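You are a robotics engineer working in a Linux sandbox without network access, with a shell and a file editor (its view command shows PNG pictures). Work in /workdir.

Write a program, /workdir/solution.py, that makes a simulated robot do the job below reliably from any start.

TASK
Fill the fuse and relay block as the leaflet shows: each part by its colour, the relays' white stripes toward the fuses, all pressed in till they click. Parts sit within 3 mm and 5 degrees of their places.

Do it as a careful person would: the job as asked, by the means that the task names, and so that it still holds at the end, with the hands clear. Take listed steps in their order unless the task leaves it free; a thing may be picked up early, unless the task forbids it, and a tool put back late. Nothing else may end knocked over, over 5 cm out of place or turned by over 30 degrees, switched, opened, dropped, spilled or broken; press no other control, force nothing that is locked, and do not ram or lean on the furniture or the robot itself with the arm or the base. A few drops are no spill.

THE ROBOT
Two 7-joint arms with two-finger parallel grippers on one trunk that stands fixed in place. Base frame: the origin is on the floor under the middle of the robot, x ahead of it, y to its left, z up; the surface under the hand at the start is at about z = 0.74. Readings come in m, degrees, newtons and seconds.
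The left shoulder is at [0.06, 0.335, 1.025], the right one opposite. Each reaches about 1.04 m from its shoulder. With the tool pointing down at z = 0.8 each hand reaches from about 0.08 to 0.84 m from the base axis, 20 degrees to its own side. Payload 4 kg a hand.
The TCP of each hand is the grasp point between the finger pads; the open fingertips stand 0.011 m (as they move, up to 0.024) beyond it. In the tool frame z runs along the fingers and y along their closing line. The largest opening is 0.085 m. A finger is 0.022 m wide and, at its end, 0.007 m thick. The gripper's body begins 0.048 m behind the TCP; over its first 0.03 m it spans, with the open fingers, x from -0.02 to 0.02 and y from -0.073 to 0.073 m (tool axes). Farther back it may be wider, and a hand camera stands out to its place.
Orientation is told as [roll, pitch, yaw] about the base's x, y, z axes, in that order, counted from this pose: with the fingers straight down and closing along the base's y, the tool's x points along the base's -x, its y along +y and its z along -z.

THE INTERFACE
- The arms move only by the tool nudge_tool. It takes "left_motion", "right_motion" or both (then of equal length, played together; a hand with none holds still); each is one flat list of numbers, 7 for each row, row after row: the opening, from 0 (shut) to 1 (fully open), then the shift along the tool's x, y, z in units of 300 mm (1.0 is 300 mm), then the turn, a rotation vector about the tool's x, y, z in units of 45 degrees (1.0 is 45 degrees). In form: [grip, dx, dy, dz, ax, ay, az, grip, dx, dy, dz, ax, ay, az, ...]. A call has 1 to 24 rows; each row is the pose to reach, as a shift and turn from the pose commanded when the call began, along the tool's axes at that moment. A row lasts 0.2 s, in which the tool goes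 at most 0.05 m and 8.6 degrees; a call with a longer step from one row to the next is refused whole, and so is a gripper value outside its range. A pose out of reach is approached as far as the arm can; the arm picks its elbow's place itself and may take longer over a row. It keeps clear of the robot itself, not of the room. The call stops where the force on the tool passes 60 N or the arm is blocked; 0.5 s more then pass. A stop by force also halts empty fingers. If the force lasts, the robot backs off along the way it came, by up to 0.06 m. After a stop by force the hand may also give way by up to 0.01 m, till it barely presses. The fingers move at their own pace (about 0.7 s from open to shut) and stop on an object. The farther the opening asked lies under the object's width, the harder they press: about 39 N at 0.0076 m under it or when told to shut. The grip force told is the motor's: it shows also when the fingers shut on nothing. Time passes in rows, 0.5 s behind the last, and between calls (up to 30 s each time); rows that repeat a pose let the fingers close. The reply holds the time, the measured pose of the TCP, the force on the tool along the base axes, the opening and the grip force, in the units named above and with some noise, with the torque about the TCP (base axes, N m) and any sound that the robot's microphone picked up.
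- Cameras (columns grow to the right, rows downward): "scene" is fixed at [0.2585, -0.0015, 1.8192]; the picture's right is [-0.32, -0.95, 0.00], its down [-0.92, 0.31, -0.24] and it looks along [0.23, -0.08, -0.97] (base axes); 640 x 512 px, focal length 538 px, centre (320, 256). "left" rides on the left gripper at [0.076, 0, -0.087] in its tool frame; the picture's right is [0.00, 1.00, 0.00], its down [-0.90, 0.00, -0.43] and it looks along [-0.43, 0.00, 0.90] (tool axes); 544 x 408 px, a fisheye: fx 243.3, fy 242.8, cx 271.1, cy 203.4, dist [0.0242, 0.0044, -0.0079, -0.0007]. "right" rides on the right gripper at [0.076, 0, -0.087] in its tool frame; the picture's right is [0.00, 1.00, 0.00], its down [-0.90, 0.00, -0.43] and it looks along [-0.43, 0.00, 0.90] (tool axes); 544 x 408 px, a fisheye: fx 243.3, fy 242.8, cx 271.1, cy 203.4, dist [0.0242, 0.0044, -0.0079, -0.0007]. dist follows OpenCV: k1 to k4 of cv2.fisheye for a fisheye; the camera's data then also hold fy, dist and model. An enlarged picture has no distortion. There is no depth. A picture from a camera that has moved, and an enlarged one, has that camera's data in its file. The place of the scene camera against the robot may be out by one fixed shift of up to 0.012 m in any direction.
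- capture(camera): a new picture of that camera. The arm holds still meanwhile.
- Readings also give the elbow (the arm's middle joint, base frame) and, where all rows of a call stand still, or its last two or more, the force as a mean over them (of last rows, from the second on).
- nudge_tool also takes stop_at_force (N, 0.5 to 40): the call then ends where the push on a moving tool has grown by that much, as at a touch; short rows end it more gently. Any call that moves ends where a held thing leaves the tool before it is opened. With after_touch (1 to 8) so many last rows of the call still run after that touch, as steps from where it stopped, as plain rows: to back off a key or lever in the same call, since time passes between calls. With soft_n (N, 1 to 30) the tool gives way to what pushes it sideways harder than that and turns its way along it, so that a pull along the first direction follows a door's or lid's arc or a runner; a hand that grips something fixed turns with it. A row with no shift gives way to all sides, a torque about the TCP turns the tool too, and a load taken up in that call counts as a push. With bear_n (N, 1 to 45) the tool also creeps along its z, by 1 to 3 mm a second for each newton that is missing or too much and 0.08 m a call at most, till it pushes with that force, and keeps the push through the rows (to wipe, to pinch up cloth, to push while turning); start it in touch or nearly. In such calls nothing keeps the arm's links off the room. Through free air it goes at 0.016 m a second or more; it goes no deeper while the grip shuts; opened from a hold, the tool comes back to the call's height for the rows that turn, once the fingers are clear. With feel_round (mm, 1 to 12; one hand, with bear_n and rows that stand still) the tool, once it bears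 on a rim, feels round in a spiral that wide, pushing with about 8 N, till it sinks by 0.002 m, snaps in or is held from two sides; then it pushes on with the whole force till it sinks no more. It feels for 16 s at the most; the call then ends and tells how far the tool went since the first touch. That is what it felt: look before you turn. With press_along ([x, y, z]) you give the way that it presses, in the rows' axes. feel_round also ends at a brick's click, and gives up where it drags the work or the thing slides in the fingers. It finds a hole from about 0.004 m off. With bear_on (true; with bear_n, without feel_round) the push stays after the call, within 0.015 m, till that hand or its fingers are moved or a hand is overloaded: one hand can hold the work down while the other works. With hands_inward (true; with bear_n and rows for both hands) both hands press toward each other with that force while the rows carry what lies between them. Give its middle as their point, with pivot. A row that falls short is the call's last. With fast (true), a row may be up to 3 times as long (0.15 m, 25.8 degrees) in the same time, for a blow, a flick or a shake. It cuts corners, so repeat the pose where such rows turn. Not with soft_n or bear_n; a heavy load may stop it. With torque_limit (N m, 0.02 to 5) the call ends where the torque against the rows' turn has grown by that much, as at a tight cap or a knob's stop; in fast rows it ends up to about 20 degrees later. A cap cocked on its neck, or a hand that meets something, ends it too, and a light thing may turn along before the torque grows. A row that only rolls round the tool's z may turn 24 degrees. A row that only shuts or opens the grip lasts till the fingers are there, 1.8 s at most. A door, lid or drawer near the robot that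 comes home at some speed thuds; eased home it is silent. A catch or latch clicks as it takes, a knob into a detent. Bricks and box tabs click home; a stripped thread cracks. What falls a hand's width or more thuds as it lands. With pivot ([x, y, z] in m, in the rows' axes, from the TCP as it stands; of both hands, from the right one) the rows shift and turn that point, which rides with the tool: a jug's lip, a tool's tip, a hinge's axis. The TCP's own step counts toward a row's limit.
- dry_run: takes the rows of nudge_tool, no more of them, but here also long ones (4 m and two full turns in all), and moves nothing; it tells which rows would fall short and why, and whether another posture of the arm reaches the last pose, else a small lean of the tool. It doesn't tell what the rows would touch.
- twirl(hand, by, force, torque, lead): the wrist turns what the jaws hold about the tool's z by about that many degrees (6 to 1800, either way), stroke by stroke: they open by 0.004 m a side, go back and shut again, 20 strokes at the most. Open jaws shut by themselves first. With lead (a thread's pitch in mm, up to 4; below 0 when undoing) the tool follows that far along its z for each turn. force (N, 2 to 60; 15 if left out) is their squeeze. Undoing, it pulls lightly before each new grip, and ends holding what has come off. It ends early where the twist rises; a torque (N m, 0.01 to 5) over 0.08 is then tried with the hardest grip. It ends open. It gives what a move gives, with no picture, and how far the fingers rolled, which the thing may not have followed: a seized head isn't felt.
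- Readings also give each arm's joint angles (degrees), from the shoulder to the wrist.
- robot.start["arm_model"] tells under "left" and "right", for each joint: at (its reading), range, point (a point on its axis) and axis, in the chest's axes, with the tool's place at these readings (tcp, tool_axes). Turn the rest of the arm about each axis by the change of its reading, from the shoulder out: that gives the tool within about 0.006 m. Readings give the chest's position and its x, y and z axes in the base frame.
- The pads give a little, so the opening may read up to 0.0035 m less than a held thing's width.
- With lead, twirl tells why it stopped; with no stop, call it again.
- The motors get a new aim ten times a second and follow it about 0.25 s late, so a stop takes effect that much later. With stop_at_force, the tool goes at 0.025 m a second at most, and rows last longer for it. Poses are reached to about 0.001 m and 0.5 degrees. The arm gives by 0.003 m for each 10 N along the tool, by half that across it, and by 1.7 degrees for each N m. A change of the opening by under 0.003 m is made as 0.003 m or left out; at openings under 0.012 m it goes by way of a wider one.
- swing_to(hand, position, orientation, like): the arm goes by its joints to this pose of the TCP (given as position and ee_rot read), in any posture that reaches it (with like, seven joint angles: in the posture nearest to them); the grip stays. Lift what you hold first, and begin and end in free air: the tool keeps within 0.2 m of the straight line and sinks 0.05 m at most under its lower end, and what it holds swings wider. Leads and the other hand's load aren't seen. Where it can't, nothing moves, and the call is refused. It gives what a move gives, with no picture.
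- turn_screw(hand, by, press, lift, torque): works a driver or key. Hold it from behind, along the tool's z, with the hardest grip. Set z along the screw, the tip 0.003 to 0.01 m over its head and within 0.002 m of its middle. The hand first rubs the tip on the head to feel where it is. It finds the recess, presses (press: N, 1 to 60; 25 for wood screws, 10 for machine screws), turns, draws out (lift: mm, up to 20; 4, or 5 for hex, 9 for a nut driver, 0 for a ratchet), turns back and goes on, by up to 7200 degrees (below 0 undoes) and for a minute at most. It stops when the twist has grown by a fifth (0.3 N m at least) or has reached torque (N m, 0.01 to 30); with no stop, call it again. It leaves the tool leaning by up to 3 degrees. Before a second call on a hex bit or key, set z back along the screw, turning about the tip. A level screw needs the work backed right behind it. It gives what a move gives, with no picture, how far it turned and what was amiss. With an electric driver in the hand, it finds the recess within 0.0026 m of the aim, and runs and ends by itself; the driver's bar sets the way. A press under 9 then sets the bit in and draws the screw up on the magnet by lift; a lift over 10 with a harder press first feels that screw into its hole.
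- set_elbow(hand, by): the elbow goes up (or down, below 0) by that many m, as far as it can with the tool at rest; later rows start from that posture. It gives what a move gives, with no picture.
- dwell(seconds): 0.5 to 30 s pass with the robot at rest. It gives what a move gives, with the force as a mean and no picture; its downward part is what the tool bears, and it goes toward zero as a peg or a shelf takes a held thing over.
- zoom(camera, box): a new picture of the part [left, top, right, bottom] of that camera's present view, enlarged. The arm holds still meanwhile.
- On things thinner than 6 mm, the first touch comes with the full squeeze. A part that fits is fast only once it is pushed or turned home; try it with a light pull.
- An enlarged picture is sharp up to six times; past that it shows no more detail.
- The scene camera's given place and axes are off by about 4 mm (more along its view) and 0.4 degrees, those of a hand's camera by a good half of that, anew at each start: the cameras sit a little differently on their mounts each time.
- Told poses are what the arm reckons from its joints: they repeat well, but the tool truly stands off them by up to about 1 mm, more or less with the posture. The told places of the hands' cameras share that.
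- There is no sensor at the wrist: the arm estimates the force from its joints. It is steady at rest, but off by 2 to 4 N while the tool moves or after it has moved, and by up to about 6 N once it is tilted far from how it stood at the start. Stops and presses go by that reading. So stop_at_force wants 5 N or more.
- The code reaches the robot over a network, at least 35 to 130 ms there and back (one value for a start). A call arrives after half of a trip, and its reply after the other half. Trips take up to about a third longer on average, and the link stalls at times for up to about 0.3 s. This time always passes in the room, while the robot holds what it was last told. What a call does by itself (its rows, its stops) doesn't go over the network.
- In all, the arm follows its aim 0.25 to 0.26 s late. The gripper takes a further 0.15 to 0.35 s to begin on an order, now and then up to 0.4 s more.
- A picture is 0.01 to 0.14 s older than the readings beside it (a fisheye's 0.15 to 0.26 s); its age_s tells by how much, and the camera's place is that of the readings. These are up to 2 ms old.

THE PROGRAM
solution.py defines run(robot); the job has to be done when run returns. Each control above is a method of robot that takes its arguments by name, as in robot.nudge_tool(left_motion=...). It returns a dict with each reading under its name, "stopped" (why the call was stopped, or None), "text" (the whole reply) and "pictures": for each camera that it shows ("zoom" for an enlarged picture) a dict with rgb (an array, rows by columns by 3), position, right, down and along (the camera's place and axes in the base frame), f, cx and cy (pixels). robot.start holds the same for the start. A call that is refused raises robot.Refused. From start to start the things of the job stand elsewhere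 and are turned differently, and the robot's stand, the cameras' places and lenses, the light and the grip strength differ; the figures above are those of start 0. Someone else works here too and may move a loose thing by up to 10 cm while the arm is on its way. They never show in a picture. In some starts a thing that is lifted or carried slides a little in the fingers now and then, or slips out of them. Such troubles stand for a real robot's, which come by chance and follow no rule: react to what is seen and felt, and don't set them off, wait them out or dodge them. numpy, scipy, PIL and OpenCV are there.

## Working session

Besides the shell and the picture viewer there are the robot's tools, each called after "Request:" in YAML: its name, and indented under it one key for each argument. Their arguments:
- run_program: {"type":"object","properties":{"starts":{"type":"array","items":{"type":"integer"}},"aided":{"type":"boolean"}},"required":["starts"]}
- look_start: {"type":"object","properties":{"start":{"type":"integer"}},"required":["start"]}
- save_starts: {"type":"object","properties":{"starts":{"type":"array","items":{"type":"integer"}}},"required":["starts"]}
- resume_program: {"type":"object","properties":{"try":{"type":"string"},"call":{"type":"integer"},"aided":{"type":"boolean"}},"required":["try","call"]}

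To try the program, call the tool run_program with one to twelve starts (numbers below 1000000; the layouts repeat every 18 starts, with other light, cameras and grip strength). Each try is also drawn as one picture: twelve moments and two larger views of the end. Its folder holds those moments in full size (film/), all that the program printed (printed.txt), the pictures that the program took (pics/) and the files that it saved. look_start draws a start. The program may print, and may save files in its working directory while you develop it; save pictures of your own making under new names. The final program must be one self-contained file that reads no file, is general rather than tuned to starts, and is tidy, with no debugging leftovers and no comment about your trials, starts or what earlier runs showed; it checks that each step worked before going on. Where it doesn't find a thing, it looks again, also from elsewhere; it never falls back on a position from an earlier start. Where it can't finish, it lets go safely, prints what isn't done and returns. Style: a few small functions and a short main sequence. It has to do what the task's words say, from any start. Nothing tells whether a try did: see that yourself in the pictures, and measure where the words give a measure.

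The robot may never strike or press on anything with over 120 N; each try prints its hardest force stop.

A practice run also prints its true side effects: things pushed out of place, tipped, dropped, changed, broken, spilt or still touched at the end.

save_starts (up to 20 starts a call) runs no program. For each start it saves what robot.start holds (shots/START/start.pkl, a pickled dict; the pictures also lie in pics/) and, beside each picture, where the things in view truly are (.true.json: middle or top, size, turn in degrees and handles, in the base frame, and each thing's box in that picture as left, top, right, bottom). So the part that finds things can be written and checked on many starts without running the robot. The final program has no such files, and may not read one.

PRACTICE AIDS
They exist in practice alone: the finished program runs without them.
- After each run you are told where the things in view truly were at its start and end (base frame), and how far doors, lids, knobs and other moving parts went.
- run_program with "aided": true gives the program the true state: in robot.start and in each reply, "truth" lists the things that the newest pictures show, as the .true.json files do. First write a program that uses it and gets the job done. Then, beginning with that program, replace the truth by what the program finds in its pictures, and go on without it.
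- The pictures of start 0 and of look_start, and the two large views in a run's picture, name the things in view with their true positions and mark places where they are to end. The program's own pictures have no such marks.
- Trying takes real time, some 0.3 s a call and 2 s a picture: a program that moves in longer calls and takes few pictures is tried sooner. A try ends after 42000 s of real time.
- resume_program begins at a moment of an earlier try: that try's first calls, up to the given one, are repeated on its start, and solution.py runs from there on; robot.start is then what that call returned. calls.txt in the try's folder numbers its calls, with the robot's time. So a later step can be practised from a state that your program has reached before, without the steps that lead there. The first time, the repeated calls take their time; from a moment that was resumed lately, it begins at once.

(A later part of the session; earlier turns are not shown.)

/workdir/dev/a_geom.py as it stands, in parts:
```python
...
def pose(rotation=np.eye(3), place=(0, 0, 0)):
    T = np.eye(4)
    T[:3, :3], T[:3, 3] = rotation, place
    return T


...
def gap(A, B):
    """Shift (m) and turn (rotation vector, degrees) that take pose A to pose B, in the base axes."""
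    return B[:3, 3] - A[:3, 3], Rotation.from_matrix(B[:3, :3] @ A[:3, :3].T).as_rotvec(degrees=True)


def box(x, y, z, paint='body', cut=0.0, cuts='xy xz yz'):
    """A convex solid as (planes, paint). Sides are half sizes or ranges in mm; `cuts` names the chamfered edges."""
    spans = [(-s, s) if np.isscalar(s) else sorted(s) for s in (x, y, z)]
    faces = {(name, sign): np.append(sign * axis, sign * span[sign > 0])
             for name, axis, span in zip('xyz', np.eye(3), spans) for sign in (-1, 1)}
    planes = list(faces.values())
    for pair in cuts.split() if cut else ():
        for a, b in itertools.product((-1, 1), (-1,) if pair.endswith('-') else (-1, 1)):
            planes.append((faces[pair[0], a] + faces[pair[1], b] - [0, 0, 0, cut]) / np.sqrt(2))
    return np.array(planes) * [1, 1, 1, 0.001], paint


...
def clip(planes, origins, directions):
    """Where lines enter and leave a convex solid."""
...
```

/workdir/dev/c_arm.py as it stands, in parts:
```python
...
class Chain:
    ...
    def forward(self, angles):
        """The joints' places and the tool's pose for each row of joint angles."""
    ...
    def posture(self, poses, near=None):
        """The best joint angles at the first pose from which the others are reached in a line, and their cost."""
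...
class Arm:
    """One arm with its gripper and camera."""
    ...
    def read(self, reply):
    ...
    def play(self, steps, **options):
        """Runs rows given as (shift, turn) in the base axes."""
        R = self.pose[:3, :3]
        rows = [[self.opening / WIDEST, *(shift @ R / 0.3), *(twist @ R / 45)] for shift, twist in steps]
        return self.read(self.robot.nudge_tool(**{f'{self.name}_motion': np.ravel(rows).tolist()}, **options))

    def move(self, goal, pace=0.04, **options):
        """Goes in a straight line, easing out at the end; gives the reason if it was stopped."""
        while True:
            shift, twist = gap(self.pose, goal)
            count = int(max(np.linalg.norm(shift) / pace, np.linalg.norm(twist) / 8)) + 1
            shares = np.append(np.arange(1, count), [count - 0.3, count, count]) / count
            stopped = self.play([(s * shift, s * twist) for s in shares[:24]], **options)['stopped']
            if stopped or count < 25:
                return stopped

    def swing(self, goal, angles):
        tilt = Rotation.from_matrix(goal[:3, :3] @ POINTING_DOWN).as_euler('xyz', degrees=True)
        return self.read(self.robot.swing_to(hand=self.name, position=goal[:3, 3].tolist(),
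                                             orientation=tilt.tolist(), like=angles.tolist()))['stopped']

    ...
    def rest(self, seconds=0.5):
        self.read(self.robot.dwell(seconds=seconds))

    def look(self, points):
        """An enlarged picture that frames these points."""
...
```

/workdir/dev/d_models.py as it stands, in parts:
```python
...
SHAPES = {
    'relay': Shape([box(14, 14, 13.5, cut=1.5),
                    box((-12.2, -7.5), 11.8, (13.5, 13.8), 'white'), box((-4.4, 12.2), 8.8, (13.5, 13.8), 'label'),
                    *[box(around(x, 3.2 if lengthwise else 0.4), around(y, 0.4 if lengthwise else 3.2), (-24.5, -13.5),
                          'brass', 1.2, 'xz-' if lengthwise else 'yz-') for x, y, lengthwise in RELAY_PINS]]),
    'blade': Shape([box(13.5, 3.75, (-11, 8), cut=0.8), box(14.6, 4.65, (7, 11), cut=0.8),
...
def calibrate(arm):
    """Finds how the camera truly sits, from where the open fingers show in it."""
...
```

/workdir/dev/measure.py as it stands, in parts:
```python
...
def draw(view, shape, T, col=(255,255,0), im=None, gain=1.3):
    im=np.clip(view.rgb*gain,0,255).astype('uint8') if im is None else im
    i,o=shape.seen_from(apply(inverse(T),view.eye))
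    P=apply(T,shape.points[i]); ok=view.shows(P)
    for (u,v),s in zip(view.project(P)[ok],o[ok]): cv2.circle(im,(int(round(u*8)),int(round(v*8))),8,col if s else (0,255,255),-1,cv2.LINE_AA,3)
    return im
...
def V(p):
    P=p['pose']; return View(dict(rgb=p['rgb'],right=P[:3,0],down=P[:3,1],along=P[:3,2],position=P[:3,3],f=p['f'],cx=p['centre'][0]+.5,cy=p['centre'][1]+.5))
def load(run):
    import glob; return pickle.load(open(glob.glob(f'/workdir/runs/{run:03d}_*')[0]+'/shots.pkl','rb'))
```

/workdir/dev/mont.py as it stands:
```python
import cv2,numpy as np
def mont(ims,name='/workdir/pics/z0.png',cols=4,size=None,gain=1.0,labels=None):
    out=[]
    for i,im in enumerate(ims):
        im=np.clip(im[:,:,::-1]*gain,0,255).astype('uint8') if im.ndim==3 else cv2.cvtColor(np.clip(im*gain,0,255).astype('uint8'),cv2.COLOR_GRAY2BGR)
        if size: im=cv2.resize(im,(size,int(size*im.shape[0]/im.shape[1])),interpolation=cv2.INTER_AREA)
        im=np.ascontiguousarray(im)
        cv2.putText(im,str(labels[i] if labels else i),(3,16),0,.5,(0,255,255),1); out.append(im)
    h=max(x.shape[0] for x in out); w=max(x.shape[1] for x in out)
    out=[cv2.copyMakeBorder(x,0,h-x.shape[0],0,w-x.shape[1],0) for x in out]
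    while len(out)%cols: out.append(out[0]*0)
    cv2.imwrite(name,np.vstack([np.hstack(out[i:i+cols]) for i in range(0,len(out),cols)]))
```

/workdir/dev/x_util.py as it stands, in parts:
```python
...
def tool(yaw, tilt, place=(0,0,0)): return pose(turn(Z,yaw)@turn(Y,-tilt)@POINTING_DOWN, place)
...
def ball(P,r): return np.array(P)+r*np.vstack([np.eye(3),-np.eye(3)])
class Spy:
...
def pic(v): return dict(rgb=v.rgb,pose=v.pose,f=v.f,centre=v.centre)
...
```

```bash
cd /workdir/dev; cat > t1.py <<'E'
exec(open('measure.py').read())
S=load(10)
ims=[];lab=[]
for i,(tag,k) in enumerate(S):
    print(i,tag,k['kind'])
    if k['kind'] in('blade','plug') and tag=='hand' or i==6:
        v=V(k['view']); ims.append(draw(v,SHAPES[k['kind']],k['T'])); lab.append(i)
mont(ims,cols=4,size=480,labels=lab)
E
python t1.py
```

```text
0 part relay
1 hand relay
2 hand relay
3 part plug
4 hand plug
5 hand plug
6 hand plug
7 part plug
8 part blade
9 hand blade
10 part blade
11 hand blade
12 hand blade
13 hand blade
14 part cartridge
15 hand cartridge
16 part cartridge
17 hand cartridge
18 hand cartridge
19 hand cartridge
```

View /workdir/pics/z0.png

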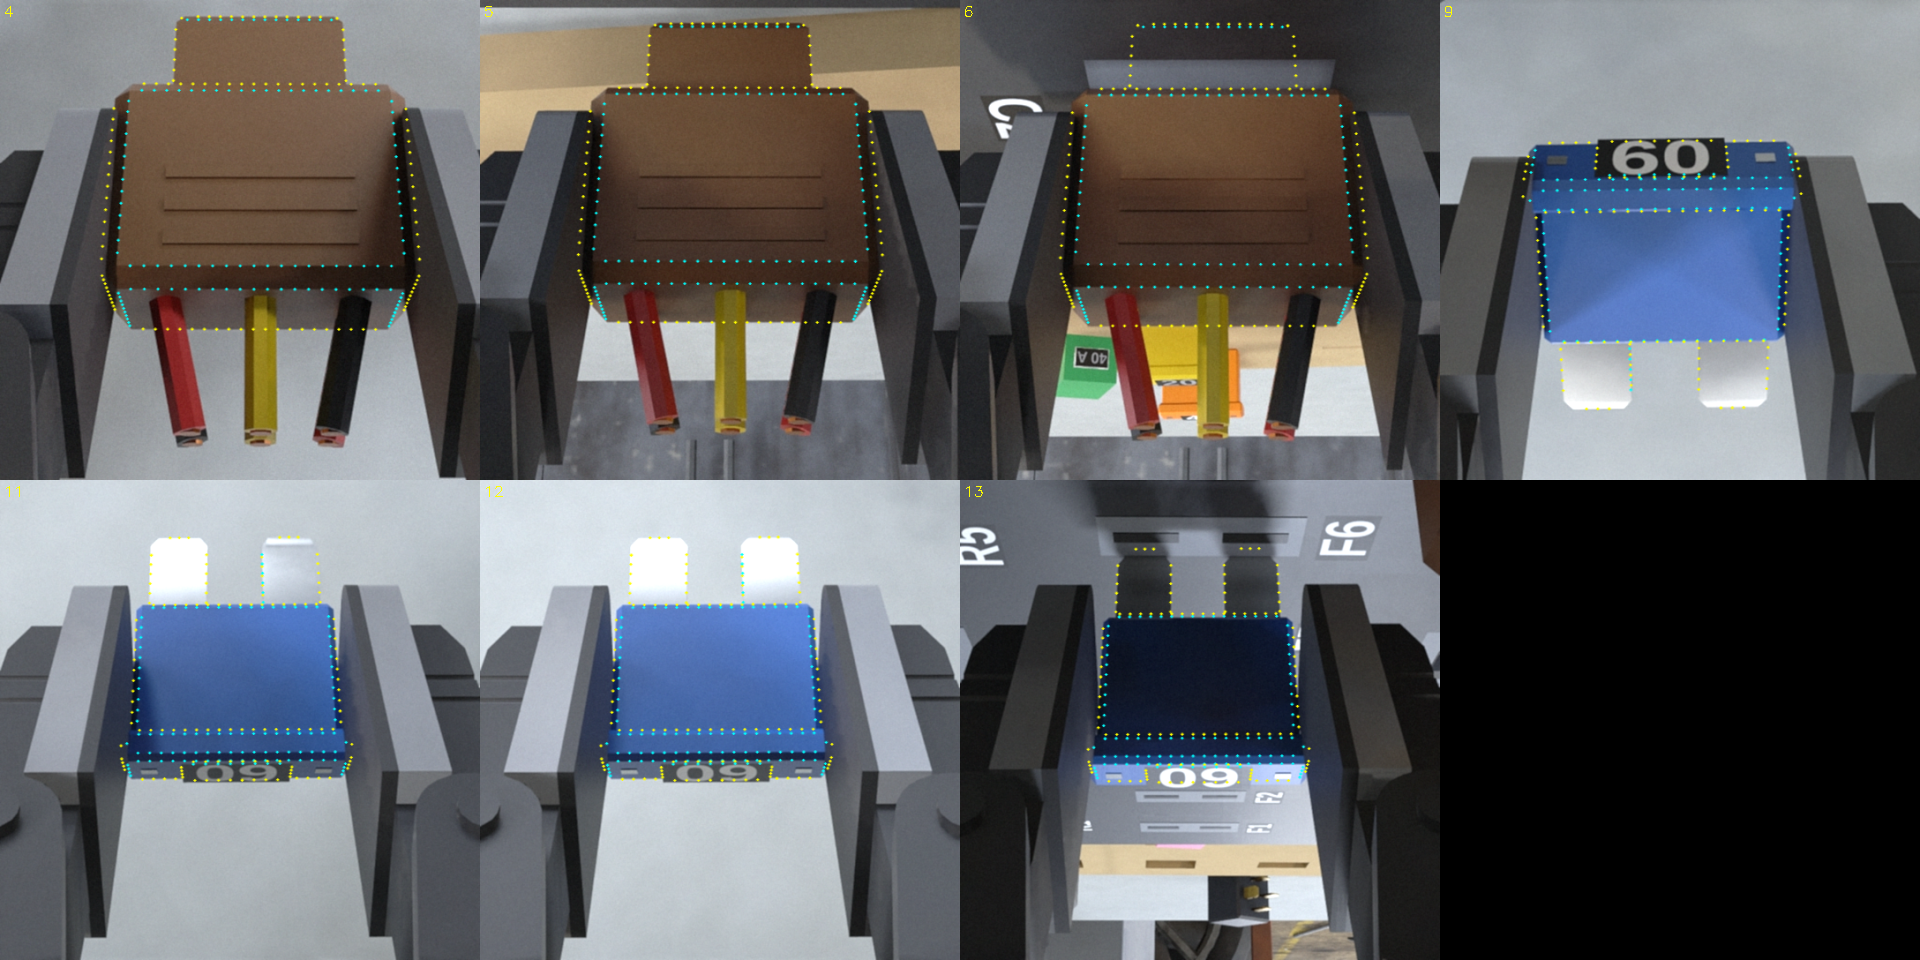

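```bash
cd /workdir/dev; df -h /workdir | tail -1
cat > t1.py <<'E'
exec(open('measure.py').read())
import json,glob
for s in range(18):
    st=pickle.load(open(f'/workdir/shots/{s}/start.pkl','rb'))
    print(s,st['left_position'],st['left_ee_rot'],st['right_position'],st['right_ee_rot'],st['chest position'])
print(st['arm_model']['left']['range'],st['arm_model']['right']['range'])
class R: start=st
print(Arm(R,'left').chain.side,Arm(R,'right').chain.side,Arm(R,'left').chain.lengths)
mont([pickle.load(open(f'/workdir/shots/{s}/start.pkl','rb'))['pictures']['scene']['rgb'] for s in range(18)],cols=6,size=330)
E
python t1.py; awk '{print}' ../truth.txt | head -20
```

```text
/dev/vda        252G  1.7G   80G   2% /
0 [0.4231, 0.1796, 1.0661] [0.0, 0.0, 0.0] [0.5038, -0.2035, 1.0295] [0.0, 0.0, 0.0] [-0.0, 0.0, 1.0249]
1 [0.3998, 0.483, 1.1026] [0.0, 0.0, 0.0] [0.3741, 0.0371, 1.0311] [0.1, 0.0, 0.0] [0.0001, -0.0, 1.0249]
2 [0.4311, 0.3316, 1.0856] [0.0, -0.2, 0.0] [0.3751, -0.0302, 1.0761] [-0.1, 0.0, -0.1] [0.0001, 0.0001, 1.0247]
3 [0.5139, 0.4408, 1.0187] [0.0, 0.0, 0.0] [0.3737, -0.0432, 1.0421] [0.0, 0.0, 0.0] [-0.0, -0.0002, 1.0248]
4 [0.4633, 0.4238, 1.0546] [0.0, -0.1, -0.2] [0.3755, -0.0248, 1.0343] [0.0, 0.0, -0.1] [-0.0, 0.0001, 1.0248]
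5 [0.4746, 0.2656, 1.0674] [0.1, 0.0, 0.0] [0.4519, -0.0845, 1.0822] [0.0, 0.0, 0.0] [-0.0, 0.0, 1.0249]
6 [0.4234, 0.1796, 1.0617] [0.0, 0.0, 0.0] [0.4943, -0.2253, 1.0068] [0.0, 0.0, -0.1] [0.0001, 0.0001, 1.0249]
7 [0.5259, 0.3569, 1.0363] [0.0, 0.0, 0.0] [0.4567, -0.0559, 0.9968] [0.0, 0.0, -0.1] [-0.0001, 0.0001, 1.0246]
8 [0.4806, 0.2533, 1.0544] [0.0, -0.1, -0.1] [0.5083, -0.1921, 1.0314] [0.0, 0.0, 0.0] [0.0001, -0.0002, 1.0248]
9 [0.4004, 0.227, 1.0927] [0.0, 0.0, 0.0] [0.4447, -0.1166, 1.0445] [0.0, 0.0, 0.0] [0.0003, -0.0001, 1.0247]
10 [0.4361, 0.1457, 1.0775] [0.0, 0.0, 0.0] [0.4369, -0.1429, 1.0686] [0.0, 0.0, 0.0] [-0.0, 0.0, 1.0248]
11 [0.4662, 0.3956, 1.0859] [0.0, 0.0, -0.1] [0.5338, -0.1014, 1.0259] [0.1, 0.0, -0.1] [-0.0002, -0.0001, 1.0247]
12 [0.4643, 0.2829, 1.1023] [0.0, 0.0, 0.0] [0.517, -0.1657, 1.0065] [0.1, 0.0, 0.0] [0.0001, 0.0001, 1.0249]
13 [0.4176, 0.1932, 1.0711] [0.0, -0.1, -0.1] [0.4226, -0.1814, 1.0671] [0.1, 0.0, -0.1] [0.0, -0.0, 1.0251]
14 [0.4497, 0.3061, 1.0417] [0.1, -0.1, 0.1] [0.5172, -0.1681, 1.0124] [0.0, -0.1, -0.1] [-0.0002, 0.0, 1.0249]
15 [0.53, 0.4594, 1.0094] [0.0, 0.0, -0.1] [0.3749, -0.03, 1.0527] [0.0, 0.0, 0.0] [-0.0002, -0.0, 1.0248]
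16 [0.4898, 0.2356, 1.0011] [0.1, -0.1, 0.0] [0.428, -0.1681, 1.0578] [0.0, 0.0, -0.1] [0.0002, -0.0, 1.0249]
17 [0.5255, 0.3707, 1.0794] [0.0, 0.0, 0.0] [0.3749, -0.027, 1.0958] [0.0, 0.0, 0.0] [-0.0001, -0.0, 1.025]
[[-175.0, 175.0], [-126.0, 126.0], [-175.0, 175.0], [2.0, 145.0], [-175.0, 175.0], [-117.0, 117.0], [-175.0, 175.0]] [[-175.0, 175.0], [-126.0, 126.0], [-175.0, 175.0], [2.0, 145.0], [-175.0, 175.0], [-117.0, 117.0], [-175.0, 175.0]]
1.0 -1.0 [0.42081154 0.31434318 0.30950023]
--- 0 16
  black cube relay       [0.549, 0.368, 0.754] -132.0 90 [0.74, 0.768] []
  blue cube relay        [0.711, 0.345, 0.754] -122.0 90 [0.74, 0.768] []
  grey cube relay        [0.591, 0.19, 0.766] -91.0 0 [0.747, 0.785] []
  black cube relay       [0.647, 0.189, 0.766] -91.0 0 [0.747, 0.785] []
  blue cube relay        [0.646, 0.133, 0.766] -91.0 0 [0.747, 0.785] []
  yellow blade fuse      [0.536, -0.387, 0.763] -84.0 0 [0.746, 0.78] []
  red blade fuse         [0.726, -0.437, 0.744] -136.0 90 [0.74, 0.749] []
  green blade fuse       [0.697, -0.26, 0.744] -3.0 90 [0.74, 0.749] []
  orange blade fuse      [0.542, -0.442, 0.763] -84.0 0 [0.746, 0.78] []
  yellow blade fuse      [0.674, -0.367, 0.744] -1.0 90 [0.74, 0.749] []
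  blue blade fuse        [0.46, -0.171, 0.744] 147.0 90 [0.74, 0.749] []
  green cartridge fuse   [0.501, -0.434, 0.765] 162.0 90 [0.758, 0.773] []
  pink cartridge fuse    [0.586, 0.118, 0.765] -12.0 90 [0.758, 0.773] []
  yellow cartridge fuse  [0.503, 0.095, 0.747] 81.0 90 [0.74, 0.755] []
  pink cartridge fuse    [0.438, -0.294, 0.747] 46.0 90 [0.74, 0.755] []
  red cartridge fuse     [0.479, -0.37, 0.765] 1.0 90 [0.758, 0.773] []
--- 1 16
  black cube relay       [0.586, 0.529, 0.754] -157.0 90 [0.74, 0.768] []
  blue cube relay        [0.768, 0.446, 0.754] 61.0 90 [0.74, 0.768] []
```

View /workdir/pics/z0.png

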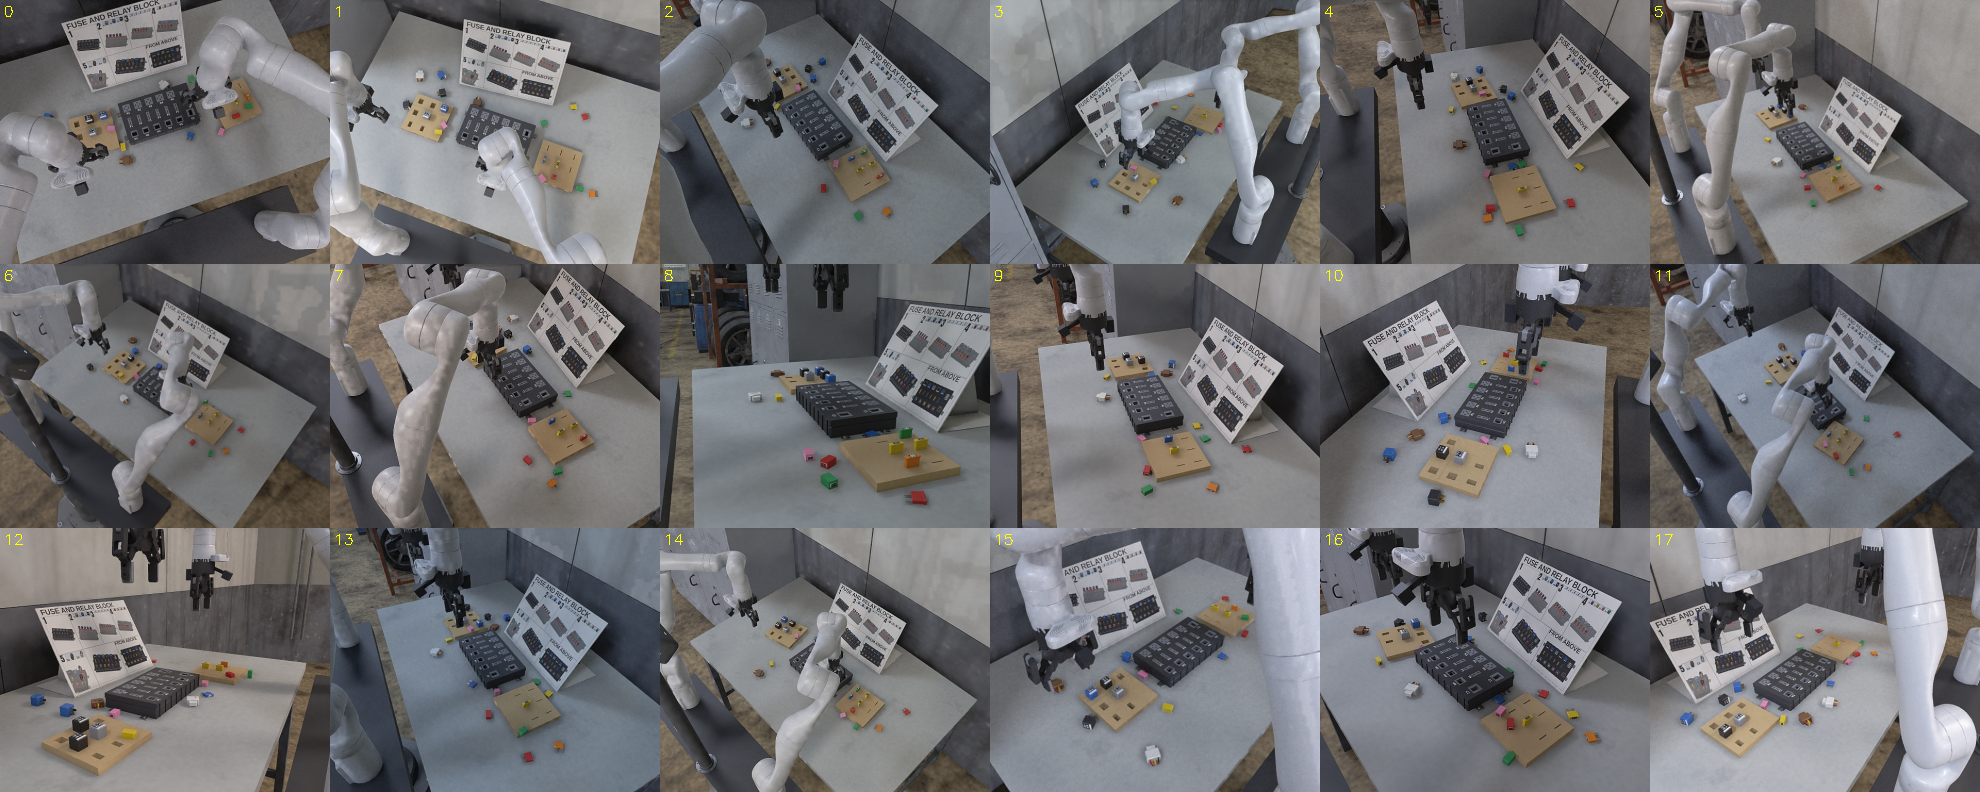

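```bash
cd /workdir/dev; cat > e11.py <<'E'
def run(robot):
    robot=Spy(robot)
    arms=Arm(robot,'left'),Arm(robot,'right')
    for A in arms:
        s=A.chain.side
        print(A.move(tool(-90*s,0,[.45,s*.5,1.05])),gap(A.pose,tool(-90*s,0,[.45,s*.5,1.05])))
    out=[];tr=[]
    for A in arms:
        s=A.chain.side
        print('cal',calibrate(A))
        for y in (.48,.33,.18,.03):
            G=tool(-90*s,0,[.58,s*y,1.05]); A.move(G); A.rest(); print(A.angles,A.reply['time'])
            for x in (.40,.60,.80):
                v=A.look(ball([x,s*(y+.06),.75],.15))
                out.append(dict(pic(v),tool=A.pose,arm=A.name))
        A.move(tool(-90*s,0,[.45,s*.5,1.05]))
    pickle.dump(dict(views=out,start={k:v for k,v in robot.start.items() if k!='pictures'}),open('survey.pkl','wb'))
E
cat a_geom.py b_view.py c_arm.py d_models.py x_util.py e11.py > ../solution.py
```

```text
(no output)
```

Request:
run_program:
  starts: [18,19,20]
  aided: true

```text
start 18: the program ran to its end; ended at 27 s after 52 calls; force stops 0; side effects: none; picture: runs/011_start18/film.png
truly, at the start (base frame, m): black cube relay middle [0.549, 0.368, 0.754], turned -132.0 degrees; blue cube relay middle [0.711, 0.345, 0.754], turned -122.0 degrees; grey cube relay middle [0.591, 0.19, 0.766], turned -91.0 degrees; black cube relay middle [0.647, 0.189, 0.766], turned -91.0 degrees; blue cube relay middle [0.646, 0.133, 0.766], turned -91.0 degrees; yellow blade fuse middle [0.536, -0.387, 0.763], turned -84.0 degrees; red blade fuse middle [0.726, -0.437, 0.744], turned -136.0 degrees; green blade fuse middle [0.697, -0.26, 0.744], turned -3.0 degrees; orange blade fuse middle [0.542, -0.442, 0.763], turned -84.0 degrees; yellow blade fuse middle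 [0.674, -0.367, 0.744], turned -1.0 degrees; blue blade fuse middle [0.46, -0.171, 0.744], turned 147.0 degrees; green cartridge fuse middle [0.501, -0.434, 0.765], turned 162.0 degrees; pink cartridge fuse middle [0.586, 0.118, 0.765], turned -12.0 degrees; yellow cartridge fuse middle [0.503, 0.095, 0.747], turned 81.0 degrees; pink cartridge fuse middle [0.438, -0.294, 0.747], turned 46.0 degrees; red cartridge fuse middle [0.479, -0.37, 0.765], turned 1.0 degrees
truly, at the end (base frame, m): black cube relay middle [0.549, 0.368, 0.754], turned -132.0 degrees; blue cube relay middle [0.711, 0.345, 0.754], turned -122.0 degrees; grey cube relay middle [0.591, 0.19, 0.766], turned -91.0 degrees; black cube relay middle [0.647, 0.189, 0.766], turned -91.0 degrees; blue cube relay middle [0.646, 0.133, 0.766], turned -91.0 degrees; yellow blade fuse middle [0.536, -0.387, 0.763], turned -84.0 degrees; red blade fuse middle [0.726, -0.437, 0.744], turned -136.0 degrees; green blade fuse middle [0.697, -0.26, 0.744], turned -3.0 degrees; orange blade fuse middle [0.542, -0.442, 0.763], turned -84.0 degrees; yellow blade fuse middle [0.674, -0.367, 0.744], turned -1.0 degrees; blue blade fuse middle [0.46, -0.171, 0.744], turned 147.0 degrees; green cartridge fuse middle [0.501, -0.434, 0.765], turned 162.0 degrees; pink cartridge fuse middle [0.586, 0.118, 0.765], turned -12.0 degrees; yellow cartridge fuse middle [0.503, 0.095, 0.747], turned 81.0 degrees; pink cartridge fuse middle [0.438, -0.294, 0.747], turned 46.0 degrees; red cartridge fuse middle [0.479, -0.37, 0.765], turned 1.0 degrees
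None (array([-0.0265,  0.1356,  0.0079]), array([ -0.0642,   0.1931, -36.8   ]))
None (array([ 0.0106, -0.1278, -0.0174]), array([-0.2591,  0.1902, 35.7002]))
cal 0.7035111365588017
[ -42.5   65.9 -119.1   87.6   64.2  117.5  175.3] 9.1
[ -42.6   66.1 -119.4   88.2   64.4  117.1  175.5] 11.1
[ -41.9   66.  -119.2   88.    64.4  117.   175.6] 13.1
[ -36.    66.4 -118.9   86.3   65.7  117.4  175.3] 15.3
cal 0.7886709471028802
[ -47.4   62.2 -121.7   90.3   58.1  117.2  175.3] 20.1
[ -47.2   62.1 -121.5   90.1   58.2  117.2  175.3] 22.1
[ -45.3   62.7 -121.7   90.3   59.2  117.4  175.3] 24.1
[ -35.7   63.3 -120.    87.2   61.7  117.5  175.3] 26.3

start 19: the program ran to its end; ended at 37 s after 52 calls; force stops 0; side effects: none; picture: runs/011_start19/film.png
truly, at the start (base frame, m): black cube relay middle [0.586, 0.529, 0.754], turned -157.0 degrees; blue cube relay middle [0.768, 0.446, 0.754], turned 61.0 degrees; grey cube relay middle [0.562, 0.42, 0.766], turned -91.0 degrees; black cube relay middle [0.685, 0.409, 0.754], turned 124.0 degrees; blue cube relay middle [0.617, 0.363, 0.766], turned -91.0 degrees; yellow blade fuse middle [0.547, -0.156, 0.763], turned -90.0 degrees; red blade fuse middle [0.798, -0.213, 0.744], turned -53.0 degrees; green blade fuse middle [0.703, -0.055, 0.744], turned -156.0 degrees; orange blade fuse middle [0.487, -0.328, 0.744], turned -69.0 degrees; yellow blade fuse middle [0.827, -0.147, 0.744], turned 25.0 degrees; blue blade fuse middle [0.547, -0.1, 0.763], turned -90.0 degrees; green cartridge fuse middle [0.487, -0.269, 0.747], turned -176.0 degrees; pink cartridge fuse middle [0.548, 0.339, 0.765], turned -34.0 degrees; yellow cartridge fuse middle [0.511, 0.348, 0.765], turned 16.0 degrees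; pink cartridge fuse middle [0.472, -0.115, 0.765], turned 147.0 degrees; red cartridge fuse middle [0.491, -0.156, 0.772], turned -90.0 degrees
truly, at the end (base frame, m): black cube relay middle [0.586, 0.529, 0.754], turned -157.0 degrees; blue cube relay middle [0.768, 0.446, 0.754], turned 61.0 degrees; grey cube relay middle [0.562, 0.42, 0.766], turned -91.0 degrees; black cube relay middle [0.685, 0.409, 0.754], turned 124.0 degrees; blue cube relay middle [0.617, 0.363, 0.766], turned -91.0 degrees; yellow blade fuse middle [0.547, -0.156, 0.763], turned -90.0 degrees; red blade fuse middle [0.798, -0.213, 0.744], turned -53.0 degrees; green blade fuse middle [0.703, -0.055, 0.744], turned -156.0 degrees; orange blade fuse middle [0.487, -0.328, 0.744], turned -69.0 degrees; yellow blade fuse middle [0.827, -0.147, 0.744], turned 25.0 degrees; blue blade fuse middle [0.547, -0.1, 0.763], turned -90.0 degrees; green cartridge fuse middle [0.487, -0.269, 0.747], turned -176.0 degrees; pink cartridge fuse middle [0.548, 0.339, 0.765], turned -34.0 degrees; yellow cartridge fuse middle [0.511, 0.348, 0.765], turned 16.0 degrees; pink cartridge fuse middle [0.472, -0.115, 0.765], turned 147.0 degrees; red cartridge fuse middle [0.491, -0.156, 0.772], turned -90.0 degrees
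None (array([ 0.0002, -0.0008, -0.0003]), array([ 0.2   , -0.0002,  0.1   ]))
None (array([ 0.024 , -0.1525, -0.0036]), array([-0.1467,  0.2452, 28.2003]))
cal 0.6613986555437074
[ -1.   34.1  30.2  61.7 -16.2  88.1 -62.6] 12.5
[ 15.7  30.9  29.   66.7 -14.3  85.9 -79.1] 15.5
[ 29.5  33.5  27.   61.8 -14.8  87.5 -95.9] 18.6
[  39.3   43.7   27.    43.   -18.3   96.2 -111.3] 21.8
cal 0.8276031705134124
[ -44.2   64.2 -123.6   94.8   57.8  117.3  175.2] 29.7
[ -44.    64.3 -123.6   94.7   57.9  117.4  175.7] 31.8
[ -42.2   64.6 -123.3   94.1   58.6  117.5  175.4] 33.8
[ -34.7   64.9 -121.9   91.5   61.3  117.4  175.4] 36.0

start 20: the program ran to its end; ended at 37 s after 52 calls; force stops 0; side effects: none; picture: runs/011_start20/film.png
truly, at the start (base frame, m): black cube relay middle [0.585, 0.411, 0.766], turned -90.0 degrees; blue cube relay middle [0.809, 0.366, 0.754], turned 178.0 degrees; grey cube relay middle [0.585, 0.355, 0.766], turned -90.0 degrees; black cube relay middle [0.733, 0.359, 0.754], turned -57.0 degrees; blue cube relay middle [0.713, 0.29, 0.754], turned -112.0 degrees; yellow blade fuse middle [0.604, -0.203, 0.763], turned -96.0 degrees; red blade fuse middle [0.654, -0.264, 0.763], turned -96.0 degrees; green blade fuse middle [0.665, -0.153, 0.763], turned -96.0 degrees; orange blade fuse middle [0.596, -0.38, 0.744], turned -85.0 degrees; yellow blade fuse middle [0.66, -0.209, 0.763], turned -96.0 degrees; blue blade fuse middle [0.609, -0.147, 0.763], turned -96.0 degrees; green cartridge fuse middle [0.5, -0.331, 0.747], turned -4.0 degrees; pink cartridge fuse middle [0.621, 0.277, 0.765], turned 163.0 degrees; yellow cartridge fuse middle [0.493, 0.245, 0.749], turned -103.0 degrees; pink cartridge fuse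 middle [0.546, -0.131, 0.765], turned -46.0 degrees; red cartridge fuse middle [0.456, -0.179, 0.747], turned -33.0 degrees
truly, at the end (base frame, m): black cube relay middle [0.585, 0.411, 0.766], turned -90.0 degrees; blue cube relay middle [0.809, 0.366, 0.754], turned 178.0 degrees; grey cube relay middle [0.585, 0.355, 0.766], turned -90.0 degrees; black cube relay middle [0.733, 0.359, 0.754], turned -57.0 degrees; blue cube relay middle [0.713, 0.29, 0.754], turned -112.0 degrees; yellow blade fuse middle [0.604, -0.203, 0.763], turned -96.0 degrees; red blade fuse middle [0.654, -0.264, 0.763], turned -96.0 degrees; green blade fuse middle [0.665, -0.153, 0.763], turned -96.0 degrees; orange blade fuse middle [0.596, -0.38, 0.744], turned -85.0 degrees; yellow blade fuse middle [0.66, -0.209, 0.763], turned -96.0 degrees; blue blade fuse middle [0.609, -0.147, 0.763], turned -96.0 degrees; green cartridge fuse middle [0.5, -0.331, 0.747], turned -4.0 degrees; pink cartridge fuse middle [0.621, 0.277, 0.765], turned 163.0 degrees; yellow cartridge fuse middle [0.493, 0.245, 0.749], turned -103.0 degrees; pink cartridge fuse middle [0.546, -0.131, 0.765], turned -46.0 degrees; red cartridge fuse middle [0.456, -0.179, 0.747], turned -33.0 degrees
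None (array([ 0.    , -0.0002, -0.0005]), array([-0.0992, -0.3003, -0.3003]))
None (array([-0.031 , -0.1473,  0.0152]), array([-0.066 ,  0.1276, 35.3001]))
cal 0.6564590938388182
[  3.5  35.5  40.3  62.1 -22.3  89.4 -58.5] 11.9
[ 21.9  32.4  41.3  67.5 -20.8  87.1 -74.2] 15.2
[ 36.2  35.9  41.3  61.8 -22.4  89.8 -90.6] 18.3
[  43.1   44.7   38.3   43.7  -26.1   97.5 -107.7] 21.5
cal 0.8178269023909651
[ -40.6   66.9 -118.9   87.9   65.1  117.3  175.3] 29.7
[ -40.5   67.1 -118.9   88.    65.2  117.3  175.7] 31.9
[ -40.    66.9 -118.9   88.2   65.4  116.9  175.8] 34.0
[ -34.1   67.2 -118.6   86.3   66.7  117.5  175.2] 36.4
```

```bash
cd /workdir; ls -la --time-style=full-iso runs/01[1-3]*/survey.pkl
```

```text
-rw-r--r-- 1 agent agent 21321533 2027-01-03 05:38:12.638314943 +0000 runs/011_start18/survey.pkl
-rw-r--r-- 1 agent agent 21321534 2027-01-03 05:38:18.202315146 +0000 runs/011_start19/survey.pkl
-rw-r--r-- 1 agent agent 21321528 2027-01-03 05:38:19.798315205 +0000 runs/011_start20/survey.pkl
```

```bash
cd /workdir/dev; python - <<'E'
s=open('c_arm.py').read()
old=s[s.index("    def move(self, goal"):s.index("    def swing(self")]
new='''    def follow(self, path, pace=0.04, **options):
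        """Goes along a dense path of poses, easing out at the end; gives the reason if it was stopped."""
        turns = Rotation.from_matrix(path[1:, :3, :3] @ path[:-1, :3, :3].transpose(0, 2, 1)).magnitude()
        lengths = np.maximum(np.linalg.norm(np.diff(path[:, :3, 3], axis=0), axis=1) / pace, np.degrees(turns) / 7.5)
        run = np.append(0, np.cumsum(lengths + 1e-9))
        count = int(run[-1]) + 1
        marks = np.append(np.arange(1, count), [count - 0.3, count, count]) / count * run[-1]
        rows = path[np.searchsorted(run, marks - 1e-12).clip(0, len(path) - 1)]
        for batch in np.array_split(rows, (len(rows) + 21) // 22):
            steps = [gap(self.pose, T) for T in batch]
            stopped = self.play(steps, **options)['stopped']
            if stopped or np.linalg.norm(gap(self.pose, batch[-1])[1]) > 8:
                return stopped or 'out of reach'

    def move(self, goal, **options):
        return self.follow(line(self.pose, goal), **options)

    def route(self, goal, angles, via=()):
        """A path through some places on which the hand turns the way that its joints allow."""
        share = np.linspace(0, 1, 600)
        path = self.chain.forward(self.angles + share[:, None] * (angles - self.angles))[1]
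        miss = np.outer(1 - share, gap(path[0], self.pose)[1]) + np.outer(share, gap(path[-1], goal)[1])
        path[:, :3, :3] = Rotation.from_rotvec(miss, degrees=True).as_matrix() @ path[:, :3, :3]
        places = np.array([self.pose[:3, 3], *via, goal[:3, 3]])
        run = np.append(0, np.cumsum(np.linalg.norm(np.diff(places, axis=0), axis=1) + 1e-6))
        path[:, :3, 3] = np.column_stack([np.interp(share * run[-1], run, column) for column in places.T])
        return path

'''
s=s.replace(old,new)
open('c_arm.py','w').write(s)
s=open('a_geom.py').read()
s=s.replace('''def box(x, y, z''','''def line(A, B, count=400):
    """Poses evenly spaced from A to B."""
    shift, twist = (np.outer(np.linspace(0, 1, count), change) for change in gap(A, B))
    path = np.tile(A, (count, 1, 1))
    path[:, :3, :3] = Rotation.from_rotvec(twist, degrees=True).as_matrix() @ A[:3, :3]
    path[:, :3, 3] += shift
    return path


def box(x, y, z''')
open('a_geom.py','w').write(s)
E
cat > e11.py <<'E'
def go(A,G):
    q,c=A.chain.posture([G],A.angles); r=A.follow(A.route(G,q)); print(r,gap(A.pose,G),A.angles,q.round(),round(c,2),A.reply['time'])
def run(robot):
    robot=Spy(robot)
    arms=Arm(robot,'left'),Arm(robot,'right')
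    for A in arms:
        s=A.chain.side
        go(A,tool(-90*s,0,[.45,s*.5,1.05]))
    out=[];tr=[]
    for A in arms:
        s=A.chain.side
        c=calibrate(A)
        for y in (.48,.33,.18,.03):
            G=tool(-90*s,0,[.58,s*y,1.05]); go(A,G); A.rest()
            for x in (.40,.60,.80):
                v=A.look(ball([x,s*(y+.06),.75],.15))
                out.append(dict(pic(v),tool=A.pose,arm=A.name))
        A.move(tool(-90*s,0,[.45,s*.5,1.05]))
    pickle.dump(dict(views=out,start={k:v for k,v in robot.start.items() if k!='pictures'}),open('survey.pkl','wb'))
E
cat a_geom.py b_view.py c_arm.py d_models.py x_util.py e11.py > ../solution.py
```

```text
(no output)
```

Request:
run_program:
  starts: [18]
  aided: true

```text
start 18: the program ran to its end; ended at 53 s after 54 calls; force stops 0; side effects: none; picture: runs/012_start18/film.png
truly, at the start (base frame, m): black cube relay middle [0.549, 0.368, 0.754], turned -132.0 degrees; blue cube relay middle [0.711, 0.345, 0.754], turned -122.0 degrees; grey cube relay middle [0.591, 0.19, 0.766], turned -91.0 degrees; black cube relay middle [0.647, 0.189, 0.766], turned -91.0 degrees; blue cube relay middle [0.646, 0.133, 0.766], turned -91.0 degrees; yellow blade fuse middle [0.536, -0.387, 0.763], turned -84.0 degrees; red blade fuse middle [0.726, -0.437, 0.744], turned -136.0 degrees; green blade fuse middle [0.697, -0.26, 0.744], turned -3.0 degrees; orange blade fuse middle [0.542, -0.442, 0.763], turned -84.0 degrees; yellow blade fuse middle [0.674, -0.367, 0.744], turned -1.0 degrees; blue blade fuse middle [0.46, -0.171, 0.744], turned 147.0 degrees; green cartridge fuse middle [0.501, -0.434, 0.765], turned 162.0 degrees; pink cartridge fuse middle [0.586, 0.118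, 0.765], turned -12.0 degrees; yellow cartridge fuse middle [0.503, 0.095, 0.747], turned 81.0 degrees; pink cartridge fuse middle [0.438, -0.294, 0.747], turned 46.0 degrees; red cartridge fuse middle [0.479, -0.37, 0.765], turned 1.0 degrees
truly, at the end (base frame, m): black cube relay middle [0.549, 0.368, 0.754], turned -132.0 degrees; blue cube relay middle [0.711, 0.345, 0.754], turned -122.0 degrees; grey cube relay middle [0.591, 0.19, 0.766], turned -91.0 degrees; black cube relay middle [0.647, 0.189, 0.766], turned -91.0 degrees; blue cube relay middle [0.646, 0.133, 0.766], turned -91.0 degrees; yellow blade fuse middle [0.536, -0.387, 0.763], turned -84.0 degrees; red blade fuse middle [0.726, -0.437, 0.744], turned -136.0 degrees; green blade fuse middle [0.697, -0.26, 0.744], turned -3.0 degrees; orange blade fuse middle [0.542, -0.442, 0.763], turned -84.0 degrees; yellow blade fuse middle [0.674, -0.367, 0.744], turned -1.0 degrees; blue blade fuse middle [0.46, -0.171, 0.744], turned 147.0 degrees; green cartridge fuse middle [0.501, -0.434, 0.765], turned 162.0 degrees; pink cartridge fuse middle [0.586, 0.118, 0.765], turned -12.0 degrees; yellow cartridge fuse middle [0.503, 0.095, 0.747], turned 81.0 degrees; pink cartridge fuse middle [0.438, -0.294, 0.747], turned 46.0 degrees; red cartridge fuse middle [0.479, -0.37, 0.765], turned 1.0 degrees
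None (array([-0.0002,  0.0004, -0.0003]), array([-0.1   ,  0.3   ,  0.0003])) [ -9.   16.3  19.9  87.1  -5.6  77.3 -60.7] [-33.  16. -14.  87.   4.  77. -71.] 0.01 8.9
None (array([ 0.0002,  0.0001, -0.0001]), array([ 0.1   , -0.5   ,  0.0004])) [-17.1  16.5   8.8  86.2  -2.2  77.8 -64.1] [-23.  16.  -0.  87.   0.  77. -67.] 0.0 17.6
None (array([0.0002, 0.0004, 0.0001]), array([-0.2005, -0.1995,  0.2997])) [ -6.8  33.1  18.3  61.2  -9.6  87.2 -67. ] [-12.  33.   8.  61.  -4.  86. -72.] 0.01 21.6
None (array([-0.0004, -0.0001, -0.0002]), array([ 0. , -0.2,  0. ])) [  9.2  29.9  17.1  66.4  -8.4  85.1 -83.6] [  5.  30.   9.  66.  -4.  84. -87.] 0.01 24.6
None (array([-0.0007,  0.0005, -0.0004]), array([ 0.0997,  0.3001, -0.1003])) [  23.8   32.7   15.5   61.4   -8.4   86.6 -100.3] [  21.   33.    8.   60.   -4.   87. -104.] 0.01 27.6
None (array([ 0.0001, -0.0001,  0.0007]), array([-0.1003, -0.1998,  0.1998])) [  35.    43.2   14.6   42.2   -9.9   95.7 -115. ] [  33.   44.    6.   41.   -4.   96. -118.] 0.17 30.6
None (array([ 0.    , -0.0003, -0.0002]), array([0.0002, 0.2   , 0.1   ])) [-13.4  32.4   5.6  61.3  -3.1  86.2 -71.8] [-12.  33.   8.  61.  -4.  86. -72.] 0.01 39.3
None (array([ 0.0004, -0.0002, -0.0002]), array([-0.4   , -0.1   , -0.0003])) [  2.1  29.5   4.5  66.3  -2.6  84.5 -88. ] [  1.  30.   0.  66.  -0.  84. -91.] 0.0 42.3
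None (array([ 0.0003, -0.0002,  0.0002]), array([ 0.3002, -0.0995, -0.1997])) [  18.    32.8    3.7   60.7   -1.8   86.7 -104.6] [  17.   33.   -0.   60.    0.   87. -107.] 0.0 45.3
None (array([ 0.0001, -0.0008,  0.001 ]), array([ 0.3002, -0.0995, -0.1997])) [  31.4   43.2    3.9   41.7   -2.5   95.3 -118.6] [  30.   44.    0.   41.   -0.   95. -120.] 0.16 48.3
```

```bash
cd /workdir/dev; cat > t1.py <<'E'
exec(open('measure.py').read())
d=pickle.load(open('/workdir/runs/012_start18/survey.pkl','rb'))
mont([v['rgb'] for v in d['views']],cols=6,size=330)
print([round(v['f']) for v in d['views']],[v['rgb'].shape for v in d['views']][:4],[v['centre'] for v in d['views']][:4])
E
python t1.py
```

```text
[476, 520, 467, 476, 520, 470, 465, 519, 470, 476, 520, 465, 473, 526, 473, 474, 517, 466, 479, 522, 469, 479, 522, 469] [(544, 544, 3), (544, 544, 3), (544, 544, 3), (544, 544, 3)] [array([563.7, 559.9]), array([232.7, 563.5]), array([-78.8, 561.5]), array([567.3, 561.9])]
```

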